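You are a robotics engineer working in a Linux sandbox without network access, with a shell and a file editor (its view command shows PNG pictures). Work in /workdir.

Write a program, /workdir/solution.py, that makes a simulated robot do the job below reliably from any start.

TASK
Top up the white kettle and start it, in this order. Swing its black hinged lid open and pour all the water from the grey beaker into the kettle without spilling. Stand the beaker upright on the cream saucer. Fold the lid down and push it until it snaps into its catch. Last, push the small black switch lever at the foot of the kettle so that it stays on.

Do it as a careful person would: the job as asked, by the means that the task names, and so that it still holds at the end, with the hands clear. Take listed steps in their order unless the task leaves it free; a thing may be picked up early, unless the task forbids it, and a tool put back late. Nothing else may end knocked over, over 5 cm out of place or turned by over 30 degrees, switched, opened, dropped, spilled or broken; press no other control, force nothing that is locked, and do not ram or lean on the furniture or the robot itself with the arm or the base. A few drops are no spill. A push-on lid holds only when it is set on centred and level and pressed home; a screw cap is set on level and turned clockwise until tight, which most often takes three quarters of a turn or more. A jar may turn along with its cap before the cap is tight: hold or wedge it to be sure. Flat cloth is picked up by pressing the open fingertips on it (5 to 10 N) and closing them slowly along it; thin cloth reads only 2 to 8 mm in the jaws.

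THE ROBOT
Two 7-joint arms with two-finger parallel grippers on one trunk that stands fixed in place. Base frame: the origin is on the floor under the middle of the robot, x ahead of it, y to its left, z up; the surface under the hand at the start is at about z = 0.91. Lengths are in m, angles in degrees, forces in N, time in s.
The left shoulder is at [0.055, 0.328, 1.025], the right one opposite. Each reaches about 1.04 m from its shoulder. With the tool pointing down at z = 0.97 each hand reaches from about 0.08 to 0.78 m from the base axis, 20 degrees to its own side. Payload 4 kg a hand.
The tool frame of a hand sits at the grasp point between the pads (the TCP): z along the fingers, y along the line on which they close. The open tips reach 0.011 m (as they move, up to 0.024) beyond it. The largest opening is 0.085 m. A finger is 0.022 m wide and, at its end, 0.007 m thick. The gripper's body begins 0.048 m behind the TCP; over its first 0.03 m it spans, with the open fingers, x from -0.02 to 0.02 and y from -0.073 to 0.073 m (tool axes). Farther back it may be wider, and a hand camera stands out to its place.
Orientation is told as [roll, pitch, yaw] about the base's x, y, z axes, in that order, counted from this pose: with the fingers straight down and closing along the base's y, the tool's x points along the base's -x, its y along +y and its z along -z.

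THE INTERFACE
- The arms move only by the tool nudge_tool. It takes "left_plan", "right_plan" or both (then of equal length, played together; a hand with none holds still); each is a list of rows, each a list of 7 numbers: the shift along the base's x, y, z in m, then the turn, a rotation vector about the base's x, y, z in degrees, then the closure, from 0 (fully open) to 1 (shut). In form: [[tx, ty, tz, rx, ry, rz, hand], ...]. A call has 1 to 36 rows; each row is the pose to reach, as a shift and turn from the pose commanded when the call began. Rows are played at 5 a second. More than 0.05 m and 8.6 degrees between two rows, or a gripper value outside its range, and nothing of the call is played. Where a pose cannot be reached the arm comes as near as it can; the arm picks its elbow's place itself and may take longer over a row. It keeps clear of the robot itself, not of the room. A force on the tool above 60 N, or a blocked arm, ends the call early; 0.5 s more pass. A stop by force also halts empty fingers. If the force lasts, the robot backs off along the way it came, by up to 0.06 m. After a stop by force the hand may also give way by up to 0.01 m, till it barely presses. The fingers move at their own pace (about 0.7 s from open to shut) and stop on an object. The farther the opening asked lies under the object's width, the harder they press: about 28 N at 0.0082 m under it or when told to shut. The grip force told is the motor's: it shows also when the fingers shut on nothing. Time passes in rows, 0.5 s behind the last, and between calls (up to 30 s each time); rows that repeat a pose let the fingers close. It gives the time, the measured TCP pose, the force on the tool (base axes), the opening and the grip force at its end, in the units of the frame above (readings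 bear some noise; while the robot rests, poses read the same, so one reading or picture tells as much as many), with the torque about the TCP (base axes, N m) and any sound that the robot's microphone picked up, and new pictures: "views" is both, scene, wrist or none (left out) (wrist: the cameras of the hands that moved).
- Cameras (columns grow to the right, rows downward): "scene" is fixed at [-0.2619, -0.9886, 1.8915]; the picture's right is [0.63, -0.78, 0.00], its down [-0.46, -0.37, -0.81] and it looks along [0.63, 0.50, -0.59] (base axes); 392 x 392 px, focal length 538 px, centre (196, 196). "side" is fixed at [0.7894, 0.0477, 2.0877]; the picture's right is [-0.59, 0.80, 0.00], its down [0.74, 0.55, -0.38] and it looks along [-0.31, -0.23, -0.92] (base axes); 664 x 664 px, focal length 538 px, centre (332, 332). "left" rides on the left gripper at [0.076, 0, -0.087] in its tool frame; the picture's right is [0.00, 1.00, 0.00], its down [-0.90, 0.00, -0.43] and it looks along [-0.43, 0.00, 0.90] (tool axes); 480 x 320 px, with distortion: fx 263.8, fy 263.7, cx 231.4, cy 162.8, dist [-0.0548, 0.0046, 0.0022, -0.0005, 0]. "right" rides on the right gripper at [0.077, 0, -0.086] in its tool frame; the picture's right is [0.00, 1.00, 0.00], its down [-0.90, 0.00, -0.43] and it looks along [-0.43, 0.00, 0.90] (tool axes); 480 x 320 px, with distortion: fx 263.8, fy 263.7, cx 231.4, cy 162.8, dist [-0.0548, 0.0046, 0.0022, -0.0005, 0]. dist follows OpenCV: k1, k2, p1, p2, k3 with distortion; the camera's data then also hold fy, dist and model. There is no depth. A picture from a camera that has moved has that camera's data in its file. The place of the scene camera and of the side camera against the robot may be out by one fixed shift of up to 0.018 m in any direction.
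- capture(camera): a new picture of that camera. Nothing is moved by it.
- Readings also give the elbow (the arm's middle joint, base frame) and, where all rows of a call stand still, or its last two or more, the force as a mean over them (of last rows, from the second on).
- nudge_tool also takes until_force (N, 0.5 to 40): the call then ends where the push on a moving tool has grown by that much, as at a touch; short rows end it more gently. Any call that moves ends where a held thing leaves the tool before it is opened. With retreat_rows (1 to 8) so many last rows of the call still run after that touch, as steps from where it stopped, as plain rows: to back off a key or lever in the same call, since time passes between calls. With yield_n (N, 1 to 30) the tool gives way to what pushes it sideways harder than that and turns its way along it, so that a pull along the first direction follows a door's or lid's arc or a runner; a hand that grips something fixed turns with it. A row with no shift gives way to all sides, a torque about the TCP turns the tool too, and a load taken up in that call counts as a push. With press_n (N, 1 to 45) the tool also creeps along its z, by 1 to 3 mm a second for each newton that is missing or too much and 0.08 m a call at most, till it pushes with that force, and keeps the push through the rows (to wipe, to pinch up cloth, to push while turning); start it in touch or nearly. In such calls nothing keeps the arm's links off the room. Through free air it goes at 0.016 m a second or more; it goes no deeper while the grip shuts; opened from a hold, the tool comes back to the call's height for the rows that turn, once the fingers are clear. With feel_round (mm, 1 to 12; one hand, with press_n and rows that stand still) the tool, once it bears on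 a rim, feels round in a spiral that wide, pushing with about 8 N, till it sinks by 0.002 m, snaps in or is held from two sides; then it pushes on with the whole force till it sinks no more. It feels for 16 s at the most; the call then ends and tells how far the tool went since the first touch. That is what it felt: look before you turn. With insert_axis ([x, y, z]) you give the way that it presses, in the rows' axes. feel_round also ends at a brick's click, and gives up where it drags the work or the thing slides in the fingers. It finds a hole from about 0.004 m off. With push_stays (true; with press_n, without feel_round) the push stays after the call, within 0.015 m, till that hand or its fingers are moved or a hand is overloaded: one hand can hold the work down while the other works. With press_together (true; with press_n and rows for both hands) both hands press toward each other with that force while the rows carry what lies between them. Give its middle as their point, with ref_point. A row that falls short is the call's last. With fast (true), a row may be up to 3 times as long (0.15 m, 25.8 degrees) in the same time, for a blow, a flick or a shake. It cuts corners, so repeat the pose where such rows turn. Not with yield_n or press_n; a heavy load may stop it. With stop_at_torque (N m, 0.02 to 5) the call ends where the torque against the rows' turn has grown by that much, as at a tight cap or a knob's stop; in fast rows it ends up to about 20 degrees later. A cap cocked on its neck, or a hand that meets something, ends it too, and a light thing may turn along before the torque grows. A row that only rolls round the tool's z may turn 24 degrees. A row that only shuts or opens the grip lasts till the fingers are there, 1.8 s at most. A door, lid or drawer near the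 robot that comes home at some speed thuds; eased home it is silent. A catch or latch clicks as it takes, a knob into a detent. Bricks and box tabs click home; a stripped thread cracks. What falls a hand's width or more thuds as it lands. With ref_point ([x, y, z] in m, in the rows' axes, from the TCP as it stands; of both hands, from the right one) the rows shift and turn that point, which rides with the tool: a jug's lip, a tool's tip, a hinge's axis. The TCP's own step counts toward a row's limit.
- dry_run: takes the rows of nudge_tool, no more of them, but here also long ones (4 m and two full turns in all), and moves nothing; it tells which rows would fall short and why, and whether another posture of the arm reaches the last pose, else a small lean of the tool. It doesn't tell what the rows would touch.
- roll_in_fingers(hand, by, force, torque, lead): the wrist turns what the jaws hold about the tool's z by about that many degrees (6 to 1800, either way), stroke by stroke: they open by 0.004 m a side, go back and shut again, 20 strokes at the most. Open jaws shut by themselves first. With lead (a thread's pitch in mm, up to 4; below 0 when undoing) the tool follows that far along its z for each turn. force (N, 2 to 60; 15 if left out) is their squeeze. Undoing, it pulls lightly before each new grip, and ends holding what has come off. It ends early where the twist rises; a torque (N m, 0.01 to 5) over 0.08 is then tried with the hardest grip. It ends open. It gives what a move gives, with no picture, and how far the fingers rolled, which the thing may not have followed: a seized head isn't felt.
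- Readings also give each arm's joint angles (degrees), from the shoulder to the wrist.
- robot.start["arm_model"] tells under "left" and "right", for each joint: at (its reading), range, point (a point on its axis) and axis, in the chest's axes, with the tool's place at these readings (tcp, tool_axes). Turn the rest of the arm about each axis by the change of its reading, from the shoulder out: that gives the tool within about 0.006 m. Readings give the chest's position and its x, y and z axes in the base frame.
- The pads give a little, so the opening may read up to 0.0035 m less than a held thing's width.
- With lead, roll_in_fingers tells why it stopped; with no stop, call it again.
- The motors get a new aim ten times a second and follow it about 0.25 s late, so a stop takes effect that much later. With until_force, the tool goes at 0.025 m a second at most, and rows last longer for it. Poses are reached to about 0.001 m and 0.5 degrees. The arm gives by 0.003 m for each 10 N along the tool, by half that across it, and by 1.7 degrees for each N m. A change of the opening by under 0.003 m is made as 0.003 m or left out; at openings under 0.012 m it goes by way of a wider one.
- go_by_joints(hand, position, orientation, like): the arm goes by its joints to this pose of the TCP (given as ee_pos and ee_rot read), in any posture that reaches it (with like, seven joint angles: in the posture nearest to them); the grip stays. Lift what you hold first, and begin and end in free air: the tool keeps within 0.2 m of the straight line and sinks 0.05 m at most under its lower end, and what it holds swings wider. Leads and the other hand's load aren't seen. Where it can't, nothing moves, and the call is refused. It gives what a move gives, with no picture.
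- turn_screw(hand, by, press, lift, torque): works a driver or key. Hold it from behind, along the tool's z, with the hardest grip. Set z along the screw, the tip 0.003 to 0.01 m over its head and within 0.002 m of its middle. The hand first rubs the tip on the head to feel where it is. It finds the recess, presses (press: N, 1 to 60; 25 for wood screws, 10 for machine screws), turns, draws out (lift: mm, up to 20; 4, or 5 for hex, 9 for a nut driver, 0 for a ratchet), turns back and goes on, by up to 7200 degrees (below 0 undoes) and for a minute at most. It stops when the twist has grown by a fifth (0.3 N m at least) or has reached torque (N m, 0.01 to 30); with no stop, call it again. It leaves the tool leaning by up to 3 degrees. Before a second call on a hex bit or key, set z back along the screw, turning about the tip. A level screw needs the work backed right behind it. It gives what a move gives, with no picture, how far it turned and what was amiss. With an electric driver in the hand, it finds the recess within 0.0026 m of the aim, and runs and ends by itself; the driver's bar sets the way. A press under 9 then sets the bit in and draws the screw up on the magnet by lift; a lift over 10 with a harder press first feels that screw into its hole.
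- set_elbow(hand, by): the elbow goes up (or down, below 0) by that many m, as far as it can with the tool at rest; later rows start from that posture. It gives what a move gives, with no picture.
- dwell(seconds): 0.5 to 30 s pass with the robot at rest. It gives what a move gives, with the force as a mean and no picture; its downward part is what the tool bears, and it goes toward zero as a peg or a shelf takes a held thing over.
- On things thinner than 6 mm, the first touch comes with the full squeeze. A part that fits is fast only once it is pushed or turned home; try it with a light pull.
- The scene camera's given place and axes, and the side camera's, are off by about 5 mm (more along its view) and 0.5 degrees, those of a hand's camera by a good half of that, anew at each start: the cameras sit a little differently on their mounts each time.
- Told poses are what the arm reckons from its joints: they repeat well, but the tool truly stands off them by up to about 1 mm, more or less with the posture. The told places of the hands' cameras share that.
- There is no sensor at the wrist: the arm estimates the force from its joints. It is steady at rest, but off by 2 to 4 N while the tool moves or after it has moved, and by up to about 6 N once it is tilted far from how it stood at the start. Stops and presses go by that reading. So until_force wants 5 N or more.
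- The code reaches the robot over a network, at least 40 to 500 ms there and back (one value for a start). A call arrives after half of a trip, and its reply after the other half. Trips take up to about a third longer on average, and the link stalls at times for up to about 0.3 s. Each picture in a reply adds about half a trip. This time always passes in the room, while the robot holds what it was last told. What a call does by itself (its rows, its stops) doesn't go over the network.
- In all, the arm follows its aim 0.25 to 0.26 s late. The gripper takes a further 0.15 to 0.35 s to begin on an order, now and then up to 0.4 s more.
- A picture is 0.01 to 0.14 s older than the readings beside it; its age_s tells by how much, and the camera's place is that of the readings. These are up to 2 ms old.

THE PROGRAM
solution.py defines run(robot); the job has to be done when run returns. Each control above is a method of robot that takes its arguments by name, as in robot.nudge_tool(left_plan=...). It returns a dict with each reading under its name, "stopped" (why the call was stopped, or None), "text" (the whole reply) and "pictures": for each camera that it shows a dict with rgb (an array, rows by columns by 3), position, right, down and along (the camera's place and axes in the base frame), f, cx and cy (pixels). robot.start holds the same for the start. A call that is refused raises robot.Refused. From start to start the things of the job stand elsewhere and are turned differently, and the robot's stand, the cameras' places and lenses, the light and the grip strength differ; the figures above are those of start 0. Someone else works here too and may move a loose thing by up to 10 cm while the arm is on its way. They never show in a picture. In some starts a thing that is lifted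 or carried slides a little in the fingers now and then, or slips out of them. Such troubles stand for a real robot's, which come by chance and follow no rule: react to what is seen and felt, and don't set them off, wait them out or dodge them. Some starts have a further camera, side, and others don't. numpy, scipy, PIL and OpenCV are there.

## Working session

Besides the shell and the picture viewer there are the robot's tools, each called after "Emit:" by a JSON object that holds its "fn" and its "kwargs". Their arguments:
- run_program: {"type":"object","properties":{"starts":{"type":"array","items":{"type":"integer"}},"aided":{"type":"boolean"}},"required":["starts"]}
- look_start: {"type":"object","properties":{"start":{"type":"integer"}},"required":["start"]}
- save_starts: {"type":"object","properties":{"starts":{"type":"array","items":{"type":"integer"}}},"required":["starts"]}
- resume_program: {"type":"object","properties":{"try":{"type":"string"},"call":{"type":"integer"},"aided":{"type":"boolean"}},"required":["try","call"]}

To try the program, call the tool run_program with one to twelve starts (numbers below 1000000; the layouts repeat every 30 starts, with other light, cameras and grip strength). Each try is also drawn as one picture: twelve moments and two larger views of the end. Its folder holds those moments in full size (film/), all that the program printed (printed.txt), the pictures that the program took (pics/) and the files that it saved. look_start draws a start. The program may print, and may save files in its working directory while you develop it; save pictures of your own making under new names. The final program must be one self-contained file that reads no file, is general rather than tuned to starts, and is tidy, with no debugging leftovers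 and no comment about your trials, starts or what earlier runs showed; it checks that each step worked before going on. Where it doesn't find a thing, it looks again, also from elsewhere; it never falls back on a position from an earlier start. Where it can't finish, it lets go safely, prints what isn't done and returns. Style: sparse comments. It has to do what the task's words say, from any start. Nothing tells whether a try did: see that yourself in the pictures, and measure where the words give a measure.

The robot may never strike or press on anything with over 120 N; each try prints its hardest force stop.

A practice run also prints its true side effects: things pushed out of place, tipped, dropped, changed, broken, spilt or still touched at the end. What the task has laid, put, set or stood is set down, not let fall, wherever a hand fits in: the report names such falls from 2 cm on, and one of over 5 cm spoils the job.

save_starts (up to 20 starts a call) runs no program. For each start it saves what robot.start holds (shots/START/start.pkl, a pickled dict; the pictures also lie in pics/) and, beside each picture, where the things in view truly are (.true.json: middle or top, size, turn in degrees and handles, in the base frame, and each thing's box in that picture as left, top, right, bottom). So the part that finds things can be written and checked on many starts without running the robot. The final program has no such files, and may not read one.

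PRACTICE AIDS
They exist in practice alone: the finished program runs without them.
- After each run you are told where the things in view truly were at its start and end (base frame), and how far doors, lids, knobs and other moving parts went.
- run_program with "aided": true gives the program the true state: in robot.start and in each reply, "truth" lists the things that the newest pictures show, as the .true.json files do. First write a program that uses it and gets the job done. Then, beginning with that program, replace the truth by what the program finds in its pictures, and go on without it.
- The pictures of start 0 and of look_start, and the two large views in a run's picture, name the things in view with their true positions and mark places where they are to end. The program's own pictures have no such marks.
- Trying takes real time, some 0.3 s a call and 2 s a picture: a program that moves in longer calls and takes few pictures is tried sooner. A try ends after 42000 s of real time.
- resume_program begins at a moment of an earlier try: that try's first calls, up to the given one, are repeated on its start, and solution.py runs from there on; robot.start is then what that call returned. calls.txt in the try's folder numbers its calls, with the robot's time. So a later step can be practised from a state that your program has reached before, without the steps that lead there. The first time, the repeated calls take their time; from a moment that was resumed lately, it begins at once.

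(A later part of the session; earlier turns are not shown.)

```bash
cd /workdir; ls; wc -l p_*.py hook.py; cat mk.sh; cat runs/026_start54/out.txt | cut -c1-220 | head -150
```

```text
__pycache__
an2.py
cal.py
cal2.py
cal3.py
dbg.py
dev.py
e1.py
e10.py
e11.py
e12.py
e13.py
e14.py
e15.py
e2.py
e3.py
e4.py
e5.py
e6.py
e7.py
e8.py
e9.py
ed.py
f_100.txt
f_a.txt
f_b.txt
fake.py
faultA.py
faultB.py
fing0.pkl
fing1.pkl
fk.sh
hook.py
kd.py
kin0.py
kshape.pkl
lib.py
lib0.py
lp.py
mk.sh
mk2.py
mk_data.py
mont.py
mont2.py
o1.txt
o2.txt
old
p_arm.py
p_core.py
p_find.py
p_fit.bak
p_fit.py
p_job.py
p_paths.py
p_view.py
pics
pr.sh
probe.py
pv.py
room.py
runs
sheet.py
shots
snap
solution.py
start0
summ.py
t1.py
t10.py
t11.py
t12.py
t13.py
t14.py
t2.py
t20.py
t21.py
t22.py
t23.py
t3.py
t4.py
t5.py
t6.py
t7.py
t8.py
t9.py
t_col.py
t_find.py
t_plan.py
t_shape.py
t_v.py
v
vdev.py
zoom.py
  109 p_arm.py
  306 p_core.py
  112 p_find.py
  227 p_fit.py
  418 p_job.py
  139 p_paths.py
  159 p_view.py
   95 hook.py
 1565 total
#!/bin/bash
# mk.sh final | dev0 (no pour) | dev1 (pour)
cd /workdir
cat p_core.py p_paths.py p_view.py p_find.py p_fit.py p_arm.py p_job.py > solution.py
if [ "$1" != final ]; then echo "POUR = ${1:3:1}" >> solution.py; cat hook.py $2 >> solution.py; fi
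python3 -m py_compile solution.py && wc -l solution.py
   0.0 == locate_kettle
   0.0 == visit
   0.0     plan direct cost 0.01 worst 1.00 reach {'yaw': 0.148, 'pitch': 28.0, 'distance': 0.386} [ -70   25 -102   90   25   95  150]
   0.0     plan repost cost 0.01 worst 0.97 straight wrist {'yaw': -14.0, 'pitch': 30.0, 'distance': 0.378} [-82 -10 -61 107 -34  20  28]
   8.6     repost off by 2 miss 0.000 
   8.6     plan direct cost 0.00 worst 1.00 straight wrist {'yaw': -11.0, 'pitch': 30.0, 'distance': 0.385} [-80  -9 -60 107 -32  20  27]
  10.1   pic 0 locate_kettle/visit/look
  10.1     kettle share 0.96 n 321 lid -0.1 err [-0.4  0.8  0.1 -0.2 -0.1] tilt 0
  10.1     kettle share 0.96 n 323 lid -0.0 err [-0.3  0.8  0.1 -0.2 -0. ] tilt 0
  10.1     kettle share 0.78 n 311 lid 19.0 err [-0.4  1.   0.2 -0.1 19. ] tilt 0
  10.1     survey beaker None None saucer [-0.8 -0.6] bottle [ 0.054 -0.217]
  10.1 == pry_lid
  10.1     plan direct cost 36.04 worst -5.02 reach {'pry': 35.0, 'yaw': 5.0, 'pitch': 24.0} [-74  -9 -52 107 -36  22  33]
  10.1     plan repost cost 0.21 worst 0.82 joint range {'pry': 54.0, 'yaw': 5.0, 'pitch': 17.0} [-21  32 -66  92 -76 -86  76]
  22.7     repost off by 5 miss 0.001 
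  22.7     plan direct cost 0.14 worst 0.88 reach {'pry': 55.0, 'yaw': -0.02, 'pitch': 21.0} [-19  30 -61  93 -78 -82  75]
  25.9   pic 1 open_lid/pry_lid/approach/check_kettle/look
  25.9     kettle share 0.98 n 342 lid -0.0 err [-0.8  1.1  0.1 -0.1 -0. ] tilt 0
  29.5   pic 2 open_lid/pry_lid/approach/check_kettle/look
  29.5     kettle share 0.90 n 31 lid 1.1 err [-2.6 -0.5  0.6 -0.1  1.1] tilt 0
  35.7     send {'until_force': 7} p [ 0.795 -0.481  1.148] F [1.  1.9 2.6] w 0.04 stopped in row 10 (right hand): the force on the tool changed by as much as was asked; the commanded pose now lies on the row's line, as 
  35.7     touch at 0.2 mm
  48.5 == swing_lid
  48.5     plan direct cost 0.03 worst 0.96 reach {'yaw': -4.0, 'pitch': 24.0} [-12  32 -56  82 -84 -86  81]
  51.1   pic 3 open_lid/swing_lid/approach/check_kettle/look
  51.1     kettle share 0.93 n 348 lid 1.3 err [-1.1  0.6  0.3 -0.  -1.6] tilt 0
  53.5   pic 4 open_lid/swing_lid/approach/check_kettle/look
  53.5     kettle share 0.87 n 219 lid 2.8 err [-1.6  2.3  0.9  1.2 -0.1] tilt 0
  60.2     send {'until_force': 7} p [ 0.794 -0.471  1.168] F [-0.2  1.  -3.9] w 0.0236 
  74.5   pic 5 open_lid/swing_lid/see_lid/look
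  74.5     kettle share 0.91 n 346 lid 81.9 err [-0.7  0.2  0.8 -0.6 -0.1] tilt 0
  74.5     kettle share 0.85 n 296 lid -6.2 err [ -0.6  -0.1   0.4  -0.7 -88.2] tilt 0
  74.5     kettle share 0.91 n 346 lid 81.9 err [-0.7  0.2  0.8 -0.6 -0.1] tilt 0
  74.5     survey beaker None None saucer [-0.8 -0.6] bottle [ 0.047 -0.217]
  74.5 == pour
  74.5 == fetch_beaker
  74.5   pic 6 pour/fetch_beaker/locate_anew/look
  74.5     survey beaker None None saucer [-0.8 -0.6] bottle [ 0.047 -0.217]
  74.5 == visit
  74.5     plan direct cost 0.01 worst 0.95 reach {'yaw': -16.0, 'pitch': 60.0, 'distance': 0.364} [ -9  33 -60  74 -86 -93  87]
  80.1   pic 7 pour/fetch_beaker/locate_anew/locate/visit/look
  80.1     survey beaker [0.4 0.6] z 1.0043 tilt 0.0 saucer [-0.5 -0.1] bottle [ 0.047 -0.217]
  80.1     plan direct cost 0.38 worst 0.56 joint range {'yaw': 38.0, 'pitch': 29.0, 'set_yaw': -28.0, 'way': 35.0, 'way_end': -48.0, 'lean': 27.0, 'height': 0.052} [ -76   30 -118   95 -128  -82  124]
  80.1     plan repost cost 0.37 worst 0.59 joint range {'yaw': 37.0, 'pitch': 29.0, 'set_yaw': -7.0, 'way': 30.0, 'way_end': -50.0, 'lean': 27.0, 'height': 0.05} [ -82   78 -139  120 -113  -64  163]
  95.0   pic 8 pour/fetch_beaker/look
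  95.0     survey beaker [0.8 1.6] z 1.0043 tilt 0.0 saucer [0.5 1.1] bottle [ 0.047 -0.217]
  97.4   pic 9 pour/fetch_beaker/look
  97.4     survey beaker [0.4 1. ] z 1.0047 tilt 0.0 saucer [-0.3  0.7] bottle [ 0.047 -0.217]
 104.8     send {} p [ 0.534 -0.301  1.063] F [-2.   1.4  0.6] w 0.0257 stopped in row 9 (right hand): the held thing left the tool; the commanded pose is now the measured one
 104.8 !! TROUBLE stopped in row 9 (right hand): the held thing left the tool; the commanded pose is now the measured one @ pour/fetch_beaker/follow
 104.8 == back_off
 108.2 == locate_kettle
 108.2 == visit
 108.2     plan direct cost 0.00 worst 1.00 reach {'yaw': -12.0, 'pitch': 25.0, 'distance': 0.38} [ -68   72 -133  112 -105  -62  157]
 111.2 TRUE MOVE ceramic beaker [3. 6. 0.]
 111.2   pic 10 locate_kettle/visit/look
 111.2     kettle share 0.87 n 331 lid 82.0 err [-0.4  0.2  0.1 -0.3 -0. ] tilt 0
 111.2     kettle share 0.87 n 330 lid 81.9 err [-0.4  0.1  0.1 -0.3 -0.1] tilt 0
 111.2     kettle share 0.87 n 330 lid 82.0 err [-0.4  0.2  0.1 -0.3 -0. ] tilt 0
 111.2     survey beaker None None saucer [ 0.5 -0.6] bottle [ 0.045 -0.22 ]
 111.2 == pour
 111.2 == fetch_beaker
 111.2   pic 11 pour/fetch_beaker/locate_anew/look
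 111.2     survey beaker None None saucer [ 0.4 -0.5] bottle [ 0.044 -0.218]
 111.2 == visit
 111.2     plan direct cost 0.00 worst 1.00 reach {'yaw': 4.0, 'pitch': 56.0, 'distance': 0.379} [ -74   50 -120  114  -77  -70  106]
 116.2   pic 12 pour/fetch_beaker/locate_anew/locate/visit/look
 116.2     survey beaker [0.4 0.4] z 1.0050 tilt 0.0 saucer [-0.1  0.6] bottle [ 0.044 -0.218]
 116.2     plan direct cost 1.09 worst 0.23 joint range {'yaw': -24.0, 'pitch': 24.0, 'set_yaw': -45.0, 'way': 27.0, 'way_end': -48.0, 'lean': 23.0, 'height': 0.028} [ -69   41 -135  102 -121  -88  124]
 116.2     plan repost cost 0.22 worst 0.74 joint range {'yaw': -61.0, 'pitch': 15.0, 'set_yaw': -32.0, 'way': 14.0, 'way_end': -35.0, 'lean': 9.0, 'height': 0.042} [-110  -33 -148   92 -125  -86   61]
 130.0     repost off by 6 miss 0.000 
 130.0     plan direct cost 0.19 worst 0.79 mast {'yaw': -79.0, 'pitch': 14.0, 'set_yaw': -32.0, 'way': 13.0, 'way_end': -29.0, 'lean': 9.0, 'height': 0.042} [-106  -35 -141   92 -127  -83   63]
 136.0   pic 13 pour/fetch_beaker/look
 136.0     survey beaker [-0.4 -0.6] z 1.0042 tilt 0.0 saucer [-0.9 -0.4] bottle [ 0.044 -0.218]
 138.4   pic 14 pour/fetch_beaker/look
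 138.4     survey beaker [0.1 0.1] z 1.0048 tilt 0.0 saucer [-0.4 -0. ] bottle [ 0.044 -0.218]
 146.6   pic 15 pour/fetch_beaker/look
 146.6     hold share 0.22 rim [26.9  0.6 -9.4] tilt 3.2 err [-0.5  1.3 24.6] true tilt 0
 146.6     plan direct cost 0.14 worst 0.92 joint range {'way': 12.0, 'way_end': -31.0, 'lean': 5.0, 'height': 0.045} [-122  -48 -139   83 -136  -83   62]
 152.4   pic 16 pour/approach/check_kettle/look
 152.4     hold share 0.22 rim [26.4  0.2 -8.9] tilt 4.4 err [-0.2  0.1 24.4] true tilt 0
 152.4     kettle share 0.91 n 199 lid 81.9 err [-0.8  1.3  0.8 -0.3 -0.1] tilt 0
 155.7   pic 17 pour/approach/check_kettle/look
 155.7     hold share 0.21 rim [27.   0.3 -9.1] tilt 7.1 err [ 1.3 -0.5 25.6] true tilt 0
 155.7     kettle share 0.96 n 48 lid 83.2 err [ 4.3  1.6 -2.8  0.   1.2] tilt 0
 155.7 == tip_beaker
 162.8   pic 18 pour/tip_beaker/look
 162.8     hold share 0.23 rim [27.2  0.5 -8.5] tilt 111.5 err [-21.8  -7.4 -10.5] true tilt 112
 170.8   pic 19 pour/look
 170.8     hold share 0.21 rim [27.3  0.2 -7.9] tilt 5.7 err [ 1.7 -0.4 24.5] true tilt 0
 170.8     water line 8.14
 170.8 == tip_beaker
 177.7   pic 20 pour/tip_beaker/look
 177.7     hold share 0.22 rim [ 28.2  -0.4 -10.1] tilt 111.3 err [-23.4  -7.8 -10. ] true tilt 112
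 188.4 == stand_beaker
 188.4 == visit
 188.4     plan direct cost 0.00 worst 0.97 reach {'set_yaw': -61.0, 'yaw': -5.0, 'pitch': 49.0, 'distance': 0.396} [-130  -26 -136   90 -108  -38   77]
 193.6   pic 21 stand_beaker/visit/look
 193.6     hold share 0.23 rim [21.7 -0.1 -7.1] tilt 34.2 err [ 9.7 -0.2 18.8] true tilt 33
 193.6     survey beaker [135.1  34.1] z 1.0048 tilt 0.0 saucer [0.6 0.1] bottle [ 0.042 -0.219]
 193.6     plan direct cost 0.01 worst 0.89 reach {'set_yaw': -54.0} [-115   26 -142  124 -131  -47  126]
 198.5   pic 22 stand_beaker/hover/look
 198.5     hold share 0.21 rim [26.5  0.  -9.2] tilt 7.7 err [ 1.8 -1.8 27.4] true tilt 2
 200.8   pic 23 stand_beaker
 200.8 saucer under True
 200.8 == set_down
 203.0     send {'until_force': 7} p [ 0.68  -0.353  1.01 ] F [ 2.   4.  -3.3] w 0.0732 stopped in row 7 (right hand): the force on the tool changed by as much as was asked; the commanded pose now lies on the row's line,
 206.7     send {'until_force': 7} p [ 0.678 -0.35   1.01 ] F [ 3.9  2.7 -1.3] w 0.0732 stopped in row 7 (right hand): the force on the tool changed by as much as was asked; the commanded pose now lies on the row's line,
 206.7     touch at 30.1 mm
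 208.5 !! TROUBLE the beaker did not touch down where it should @ stand_beaker/set_down
 208.5 == back_off
 209.9 == locate_kettle
 209.9 == visit
 209.9     plan direct cost 0.01 worst 0.96 reach {'yaw': -22.0, 'pitch': 31.0, 'distance': 0.394} [-133  -45 -141   93 -111  -51   55]
 213.2   pic 24 locate_kettle/visit/look
 213.2     hold share 0.24 rim [31.7  0.2 -3.8] tilt 24.7 err [ 5.  -2.1 30.6] true tilt 17
 213.2     kettle share 0.95 n 155 lid 81.9 err [-0.2  0.6  0.6 -0.4 -0.1] tilt 0
 213.2     kettle share 0.95 n 155 lid 1.5 err [ -0.2   0.6   0.6  -0.5 -80.5] tilt 0
 213.2     kettle share 0.95 n 155 lid 25.0 err [ -0.2   0.6   0.6  -0.5 -57. ] tilt 0
 213.2     kettle share 0.95 n 155 lid 45.0 err [ -0.2   0.6   0.6  -0.5 -37. ] tilt 0
 213.2     kettle share 0.95 n 155 lid 65.0 err [ -0.2   0.6   0.6  -0.5 -17. ] tilt 0
 213.2     kettle share 0.95 n 155 lid 80.0 err [-0.2  0.6  0.6 -0.5 -2. ] tilt 0
 213.2     survey beaker [27.1 78.1] z 1.0048 tilt 0.0 saucer [0.6 0.1] bottle [ 0.042 -0.219]
 213.2 == stand_beaker
 213.2 == visit
 213.2     plan direct cost 0.00 worst 0.98 reach {'set_yaw': -58.0, 'yaw': -5.0, 'pitch': 49.0, 'distance': 0.379} [-124    8 -138  125  -98  -34   84]
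 217.7   pic 25 stand_beaker/visit/look
 217.7     hold share 0.24 rim [22.6  0.1 -7.4] tilt 31.0 err [14.3 -1.4 17.5] true tilt 35
 217.7     survey beaker [124.1  34.1] z 1.0048 tilt 0.0 saucer [0.5 0.2] bottle [ 0.042 -0.219]
 217.7     plan direct cost 0.01 worst 0.91 reach {'set_yaw': -52.0} [-110   24 -135  124 -128  -45  123]
 222.2   pic 26 stand_beaker/hover/look
 222.2     hold share 0.21 rim [23.9  0.4 -8.9] tilt 2.2 err [-0.8 -0.3 24.2] true tilt 1
 224.6   pic 27 stand_beaker
 224.6 saucer under True
 224.6 == set_down
 226.4     send {'until_force': 7} p [ 0.677 -0.349  1.01 ] F [ 3.6  2.8 -0.2] w 0.0732 stopped in row 5 (right hand): the force on the tool changed by as much as was asked; the commanded pose now lies on the row's line,
 230.0     send {'until_force': 7} p [ 0.678 -0.348  1.01 ] F [ 3.4  1.6 -0.9] w 0.0732 stopped in row 8 (right hand): the force on the tool changed by as much as was asked; the commanded pose now lies on the row's line,
 230.0     touch at 29.5 mm
 231.8 !! TROUBLE the beaker did not touch down where it should @ stand_beaker/set_down
 231.8 == back_off
 233.3     plan direct cost 0.00 worst 1.00 reach {'set_yaw': -74.0} [-128  -46 -134   96 -112  -44   54]
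 236.6   pic 28 back_off/hover/look
 236.6     hold share 0.21 rim [26.7  0.4 -8.3] tilt 6.5 err [ 0.9 -3.3 26. ] true tilt 0
 238.9 == set_down
 240.5     send {'until_force': 7} p [ 0.538 -0.291  1.003] F [ 3.5  2.5 -1.3] w 0.0732 stopped in row 5 (right hand): the force on the tool changed by as much as was asked; the commanded pose now lies on the row's line,
 244.0     send {'until_force': 7} p [ 0.538 -0.291  1.003] F [ 3.4  1.5 -0.4] w 0.0732 stopped in row 7 (right hand): the force on the tool changed by as much as was asked; the commanded pose now lies on the row's line,
 244.0     touch at 29.4 mm
 245.8 !! TROUBLE the beaker did not touch down where it should @ back_off/set_down
 245.8 == locate_kettle
 245.8 == visit
```

```bash
cd /workdir; cat p_job.py
```

```text
# ---------------------------------------------------------------- the job

TRIES = 6
SURVEY = np.array([[-0.25, -0.1, 0], [-0.1, -0.25, 0], [-0.35, -0.25, 0], [-0.35, 0.05, 0], [-0.15, 0.1, 0]])


class Job:
    def __init__(self, robot):
        self.robot = robot
        self.arms = [Arm(robot, side) for side in ("left", "right")]
        self.arm = self.kettle = self.beaker = self.saucer = self.bottle = self.hold = None
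        self.full, self.values, self.last_seen = True, {}, dict(beaker=[], saucer=[])

    # ------------------------------------------------------------ planning

    def obstacles(self):
        other = self.arms[self.arm is self.arms[0]]
        found = robot_obstacles(self.arm.chain, other.chain, other.joints) + kettle_obstacles(self.kettle)
        if self.bottle is not None:
            found.append(("bottle", post(self.bottle, BOTTLE_RADIUS, BOTTLE_TOP), 0.025))
        if self.saucer is not None:
            found.append(("saucer", post(self.saucer, SAUCER_RADIUS, SAUCER_RIM), 0.015))
        if self.beaker is None:
            return found + [("beaker", block(self.kettle, [-0.5, -0.45, 0], [1, 0.2, 1.015]), 0.02)]
        return found + [("beaker", post(self.beaker.rim, BEAKER_RADIUS, self.beaker.rim[2] + 0.004), 0.03)]

    def around(self, point, span):
        way = bearing(point - self.arm.chain.shoulder)
        return way - span, way + span

    def prepare(self, build, ranges, rounds=7):
        """Finds the free values of a path and takes the arm to its first pose, by way of another posture if need be."""
        arm, search = self.arm, Search(self.arm.chain, self.obstacles())
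        plan = search.best(build, ranges, arm.joints, self.values, rounds)
        winds_up = length(turn_between(arm.pose[1], build(plan.values)[0][0].pose[1])) > 2.0
        if self.hold:
            poor = plan.worst < 0.15 and not self.full
        else:
            poor = plan.worst < 0.8 or winds_up
        for _ in range(3 * poor):
            other = search.best(build, ranges, arm.joints, plan.values, rounds + 2, repost=True)
            if other.worst > 0.15 and other.cost < plan.cost + (0.2 if winds_up else -0.1):
                arm.repost(build(other.values)[0][0].pose, other.joints)
                plan, winds_up = search.best(build, ranges, arm.joints, other.values, rounds), False
            if plan.worst > 0.35:
                break
        if plan.worst < 0.15:
            raise Trouble(f"no clear path ({plan.why})")
        self.values.update(plan.values)
        self.follow(build(plan.values)[0][0])
        return plan.values

    def follow(self, leg, speed=0.16):
        if self.hold:
            self.arm.move(leg.pose, speed=min(speed, 0.1), spin=25)
        else:
            self.arm.move(leg.pose, speed=speed, opening=leg.width)

    # ------------------------------------------------------------ looking

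    def look(self):
        """The hand's view without the hand; with the beaker in it, this also tells how that is held now."""
        arm, view = self.arm, self.arm.picture()
        if self.hold:
            if arm.width < 0.06:
                raise Trouble("the beaker slipped out of the fingers")
            fit = fit_hold(view, arm.pose, self.hold)
            if fit.share > 0.28:
                self.hold = fit.values
            view = self.mask_beaker(view)
        return arm.mask_hand(view)

    def mask_beaker(self, view):
        return view.without([in_hand(self.arm.pose, self.hold, 1.06 * BEAKER_SHAPE)])

    def fixed_views(self):
        for name in set(self.robot.start["pictures"]) - {"left", "right"}:
            view = View(self.robot.capture(camera=name)["pictures"][name])
            for arm in self.arms:
                middles, radii = arm.chain.balls(arm.joints[None], hand_balls(arm.width))
                view = view.without_balls(middles[0], radii)
            yield view

    def visit(self, point, pitch=(30, 60), aside=0.0, onward=lambda v: [], **ranges):
        """The view of a point from the robot's side, or None where the camera can't be taken there."""
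        if self.hold:
            upright = np.degrees(np.arcsin(-self.hold.axes[2, 2]))
            pitch = (upright, upright) if self.full else (upright + 10, upright + 35)
        ranges.update(yaw=np.add(self.around(point, 100 if self.hold else 70), aside), pitch=pitch, distance=(0.32, 0.45))

        def build(v):
            leg = loaded(view_pose(point, v, 2), self.hold) if self.hold else Leg(view_pose(point, v, 22))
            return [leg, *onward(v)], ((v["yaw"] - ranges["yaw"].mean()) / 100) ** 2 + (2 * (v["distance"] - 0.38)) ** 2

        with contextlib.suppress(Trouble):
            self.prepare(build, ranges, 5)
            return self.look()

    def survey(self, view):
        """Notes where bottle, beaker and saucer stand, as far as this view shows them."""
        if view is None:
            return
        others = kettle_parts(self.kettle)
        bottle = find_bottle(view, self.kettle)
        if bottle is not None:
            self.bottle = bottle
        if self.bottle is not None:
            others.append(self.bottle + BOTTLE_SHAPE)
        if not self.hold:
            self.beaker = find_beaker(view, self.kettle, others, self.saucer, self.last_seen["beaker"]) or self.beaker
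            if self.beaker:
                self.last_seen["beaker"] = [self.beaker.rim]
                others.append(self.beaker.rim + 1.06 * BEAKER_SHAPE)
        saucer = find_saucer(view.without(others), self.kettle, self.last_seen["saucer"])
        if saucer is not None:
            self.saucer, self.last_seen["saucer"] = saucer, [saucer]

    def locate(self, name, score):
        """Looks for the beaker or the saucer: where it last was, where the fixed cameras hint at it, then all over the worktop."""
        hints = (spot for view in self.fixed_views()
                 for spot in likely_spots(score, view.without(kettle_parts(self.kettle)), self.kettle, 0.1, 1))
        spots = itertools.chain(self.last_seen[name], self.kettle.at(SURVEY[:1]), hints, self.kettle.at(SURVEY[1:]))
        while getattr(self, name) is None:
            spot = next(spots, None)
            if spot is None:
                raise Trouble(f"the {name} is not to be seen")
            self.survey(self.visit(level(spot, SAUCER_RIM)))

    def locate_anew(self, name, score):
        setattr(self, name, None)
        self.survey(self.look())
        self.locate(name, score)

    def glances(self):
        """Pictures of the room: from the fixed cameras, then with each hand raised and turned about."""
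        yield list(self.fixed_views())
        for arm in [] if self.hold else self.arms:
            for yaw in (-45, 0, 45):
                pose = level(arm.chain.shoulder + 0.33 * heading(yaw / 3), 1.35), aim(yaw, 60, 180)
                plan = Search(arm.chain, []).best(lambda v: ([Leg(pose)], 0.0), {}, arm.joints, {}, 4, repost=True)
                arm.move(drawn_back(arm.pose, 0, max(1.25 - arm.pose[0][2], 0)))
                arm.repost(pose, plan.joints)
                yield [arm.mask_hand(arm.picture()), *self.fixed_views()]

    def kettle_guesses(self):
        if self.kettle:
            yield self.kettle
        for views in self.glances():
            for spot in peaks(lambda spots: kettle_score(views, spots), grid([0.6, 0], 0.9, 0.012), 1.1, 1):
                yield Kettle(*spot[:2], kettle_yaw(views, spot), lid=self.kettle.lid if self.kettle else 0.0)

    def locate_kettle(self):
        for guess in self.kettle_guesses():
            self.kettle = guess
            if not self.hold:
                self.arm = min(self.arms, key=lambda arm: length(arm.chain.shoulder - guess.origin))
            for aside in (0, -30, 30):
                view = self.visit(guess.at(1.03 * UP), (15, 30), aside)
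                kettle = view and (measure_kettle(view, guess) or find_kettle(view, guess))
                if kettle:
                    self.kettle = kettle
                    return self.survey(view)
        raise Trouble("the kettle is not to be seen")

    def check_kettle(self):
        """Makes sure that kettle and lid stand as expected, and refines their place where the view is good."""
        fit = fit_kettle(self.look(), self.kettle)
        seen = Kettle(*fit.values)
        shift = length(seen.on_lid(KNOB, seen.lid) - self.kettle.on_lid(KNOB, self.kettle.lid))
        if fit.count >= 15 and (fit.share < 0.5 or shift > 0.025):
            raise Trouble("the kettle or its lid is not where it should be")
        if fit.share > 0.7 and fit.count > 140:
            self.kettle = seen

    def approach(self, build, ranges):
        """Follows a path at the kettle to its second pose, looking from both. Gives its free values."""
        v = self.prepare(build, ranges)
        self.check_kettle()
        self.follow(build(v)[0][1])
        self.check_kettle()
        return v

    # ------------------------------------------------------------ the lid

    def pry_lid(self):
        """Eases the lid out of its catch; the palm holds the kettle down meanwhile."""
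        def build(v):
            legs = pry_legs(self.kettle, v) + swing_legs(self.kettle, v, LID_AJAR, LID_OPEN)
            return legs, knob_cost(v) + ((v["pry"] - 65) / 40) ** 2

        v = self.approach(build, dict(pry=(35, 70), **KNOB_RANGES))
        arm, kettle, legs = self.arm, self.kettle, pry_legs(self.kettle, v)
        self.follow(legs[2])
        arm.move(pry_pose(kettle, v, 0, 0.008), speed=0.05)
        height = arm.feel_down(pry_pose(kettle, v))
        if abs(height) > 0.005:
            raise Trouble("the palm did not come to rest on the lid")
        self.grip_knob()
        arm.move(*[pry_pose(kettle, v, a, min(height, 0.001) - 0.002) for a in (1, 5, PRY_ANGLE)], speed=0.02, spin=6)
        arm.move(pry_pose(kettle, v, LID_AJAR, 0.003), speed=0.02, spin=10)
        arm.grip(KNOB_GAP)
        arm.move(*[leg.pose for leg in legs[4:]])

    def grip_knob(self):
        self.arm.grip(0)
        if abs(self.arm.width - KNOB_WIDTH) > 0.006:
            raise Trouble("the fingers missed the lid's knob")

    def swing_lid(self, end):
        v = self.approach(lambda v: (swing_legs(self.kettle, v, self.kettle.lid, end), knob_cost(v)), KNOB_RANGES)
        arm, kettle = self.arm, self.kettle
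        legs = swing_legs(kettle, v, kettle.lid, end)
        self.follow(legs[2], 0.06)
        self.grip_knob()
        if kettle.lid < 8 and not arm.move(knob_pose(kettle, v, 8), speed=0.01, spin=10, until_force=7):
            raise Trouble("the lid is still in its catch")
        arm.move(*[leg.pose for leg in legs[3:-2]], speed=0.05, spin=25)
        arm.grip(KNOB_GAP)
        kettle.lid = LID_OPEN if end > 45 else LID_AJAR
        self.follow(legs[-2], 0.08)
        self.follow(legs[-1])
        self.see_lid()

    def see_lid(self):
        view = self.look()
        kettle = measure_kettle(view, self.kettle)
        if not kettle:
            raise Trouble("the kettle is not where it should be")
        self.kettle = kettle
        self.survey(view)

    def open_lid(self):
        if self.kettle.lid < 8:
            self.pry_lid()
        if self.kettle.lid < LID_OPEN - 8:
            self.swing_lid(LID_OPEN + 1)
        if self.kettle.lid < LID_OPEN - 8:
            raise Trouble("the lid does not stay open")

    def shut_lid(self):
        arm = self.arm
        if self.kettle.lid > 12:
            arm.clicks = 0
            self.swing_lid(LID_AJAR + 1)
        if self.kettle.lid > 12:
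            raise Trouble("the lid does not fold down")

        def build(v):
            return press_legs(self.kettle, v), knob_cost(v) + ((v["steep"] - 55) / 80) ** 2

        v = self.approach(build, dict(steep=(25, 55), **KNOB_RANGES))
        legs = press_legs(self.kettle, v)
        self.follow(legs[2])
        arm.push_home(legs[3].pose, 0.012)
        arm.move(legs[2].pose, legs[1].pose, speed=0.08)
        self.follow(legs[0])
        self.see_lid()
        if self.kettle.lid > (LID_AJAR if arm.clicks else LID_AJAR / 2):
            raise Trouble("the lid has not snapped into its catch")

    # ------------------------------------------------------------ the beaker

    def fetch_beaker(self):
        """Grips and lifts the beaker, in a way that suits what is still to be done with it."""
        self.locate_anew("beaker", beaker_score)
        self.locate("saucer", saucer_score)
        arm, rim = self.arm, self.beaker.rim
        ranges = dict(yaw=self.around(rim, 110), pitch=(12, 32), set_yaw=self.around(self.saucer, 90), **POUR_RANGES)

        def build(v):
            legs, hold = fetch_legs(rim, v)
            legs += pour_legs(self.kettle, v, hold) if self.full else []
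            return legs + place_legs(self.saucer, v, hold), 3 * v["height"]

        v = self.prepare(build, ranges, 10)
        for step, speed in ((1, 0.16), (2, 0.05)):
            self.beaker = None
            self.survey(self.look())
            if not self.beaker or length(self.beaker.rim - rim) > 0.015:
                raise Trouble("the beaker is not where it was")
            legs, hold = fetch_legs(self.beaker.rim, v)
            self.follow(legs[step], speed)
        arm.grip(0)
        if abs(arm.width - 2 * BEAKER_RADIUS) > 0.005:
            self.beaker = None
            raise Trouble("the fingers missed the beaker")
        self.hold = hold
        self.follow(legs[3], 0.08)
        self.look()

    def tip_beaker(self, v):
        arm, tilts = self.arm, np.linspace(0, FULL_TILT, 12)
        poses = [pour_pose(self.kettle, v, self.hold, tilt) for tilt in tilts]
        arm.move(poses[0], speed=0.05, spin=15)
        if not arm.reaches(poses):
            raise Trouble("the beaker cannot be tipped from this grip")
        try:
            arm.move(*poses[1:])
            self.robot.dwell(seconds=2.0)
            self.look()
        finally:
            reached = np.degrees(np.arccos((arm.pose[1] @ self.hold.axes)[2, 2]))
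            arm.move(*[pose for pose, tilt in zip(poses[1:], tilts[1:]) if tilt < reached - 5][::-1], poses[0])
        if reached < FULL_TILT - 10:
            raise Trouble("the beaker was not tipped far enough")

    def pour(self):
        if not self.hold:
            self.fetch_beaker()
        v = self.approach(lambda v: (pour_legs(self.kettle, v, self.hold), 3 * v["height"]), POUR_RANGES)
        self.tip_beaker(v)
        if water_line(self.look(), self.arm.pose, self.hold) > 2.0:
            self.tip_beaker(v)
        self.follow(pour_legs(self.kettle, v, self.hold)[-1])
        self.full = False

    def hover(self, spot):
        """Takes the beaker to just over a spot, and gives the path that stands it there."""
        v = self.prepare(lambda v: (place_legs(spot, v, self.hold), 0.0), dict(set_yaw=self.around(spot, 120)))
        self.look()
        legs = place_legs(spot, v, self.hold)
        self.arm.move(legs[0].pose, drawn_back(legs[1].pose, 0, 0.025), speed=0.08)
        return legs

    def set_down(self, legs, slack):
        arm = self.arm
        if abs(arm.feel_down(legs[1].pose)) > slack:
            self.follow(legs[0])
            raise Trouble("the beaker did not touch down where it should")
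        arm.grip(OPEN)
        self.hold, self.beaker = None, Beaker(in_hand(legs[1].pose, self.hold, 0 * UP), UP)
        self.last_seen["beaker"] = [self.beaker.rim]
        arm.move(legs[2].pose, legs[3].pose, speed=0.08)

    def beaker_is_on_saucer(self):
        self.locate_anew("beaker", beaker_score)
        self.locate_anew("saucer", saucer_score)
        self.survey(self.look())
        foot = self.beaker.rim - BEAKER_HEIGHT * self.beaker.axis
        return length(foot - self.saucer) < 0.018 and self.beaker.axis[2] > np.cos(np.radians(8))

    def stand_beaker(self):
        if not self.hold:
            if self.beaker_is_on_saucer():
                return
            self.fetch_beaker()
        self.locate("saucer", saucer_score)
        for second_look in (False, True):
            spot, self.saucer = self.saucer, None
            self.survey(self.visit(spot, onward=lambda v: place_legs(spot, v, self.hold), set_yaw=self.around(spot, 120)))
            self.locate("saucer", saucer_score)
            legs = self.hover(self.saucer)
            if second_look or saucer_is_under(self.mask_beaker(self.arm.picture()), self.kettle, self.saucer):
                break
            self.follow(legs[0])
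        self.set_down(legs, 0.005)
        if not self.beaker_is_on_saucer():
            raise Trouble("the beaker does not stand on the middle of the saucer")

    # ------------------------------------------------------------ the switch

    def switch_on(self):
        def build(v):
            return lever_legs(self.kettle, v), ((v["pitch"] - 55) / 50) ** 2 + ((v["yaw"] - 30) / 100) ** 2 + (v["roll"] / 50) ** 2

        v = self.approach(build, LEVER_RANGES)
        legs, lit = lever_legs(self.kettle, v), False
        self.follow(legs[2])
        self.arm.push_home(legs[3].pose, 0.0065)
        self.follow(legs[2], 0.05)
        for leg in (legs[1], legs[0]):
            self.follow(leg)
            lit |= lamp_is_lit(self.look(), self.kettle)
        if not lit:
            raise Trouble("the switch does not stay on")

    def back_off(self, put_back):
        """Opens the fingers and draws the hand away; a beaker that is still held is kept or put back."""
        arm = self.arm
        if self.hold:
            arm.grip(0)
            if arm.width < 0.06:
                self.hold = self.beaker = None
                arm.move(drawn_back(arm.pose, 0, 0.1))
            elif put_back:
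                self.set_down(self.hover(self.beaker.rim - BEAKER_HEIGHT * UP), 0.008)
        elif arm:
            arm.grip(min(arm.width + 0.025, OPEN))
            clear = arm.pose[0] + arm.pose[1] @ [0.015, 0, -0.008], arm.pose[1]
            arm.move(clear, drawn_back(clear, 0.07, 0.06), speed=0.08)

    def attempt(self, step):
        """Does a step, beginning it anew with a fresh look where it goes wrong. Gives the last trouble, if none worked."""
        trouble = None
        for n in range(TRIES):
            try:
                if trouble or not self.kettle:
                    self.locate_kettle()
                return step()
            except (Trouble, self.robot.Refused) as why:
                trouble = str(why)
                with contextlib.suppress(Trouble, self.robot.Refused):
                    self.back_off(put_back=n % 2)
        return trouble


def run(robot):
    job = Job(robot)
    steps = [("open the lid", job.open_lid), ("pour the water", job.pour), ("stand the beaker on the saucer", job.stand_beaker),
             ("shut the lid", job.shut_lid), ("switch the kettle on", job.switch_on)]
    for done, (_, step) in enumerate(steps):
        trouble = job.attempt(step)
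        if trouble:
            print(f"Stopped: {trouble}. Not done: {', '.join(name for name, _ in steps[done:])}.")
            return
    print("Done: the kettle is topped up, shut and on, and the beaker stands on the saucer.")
```

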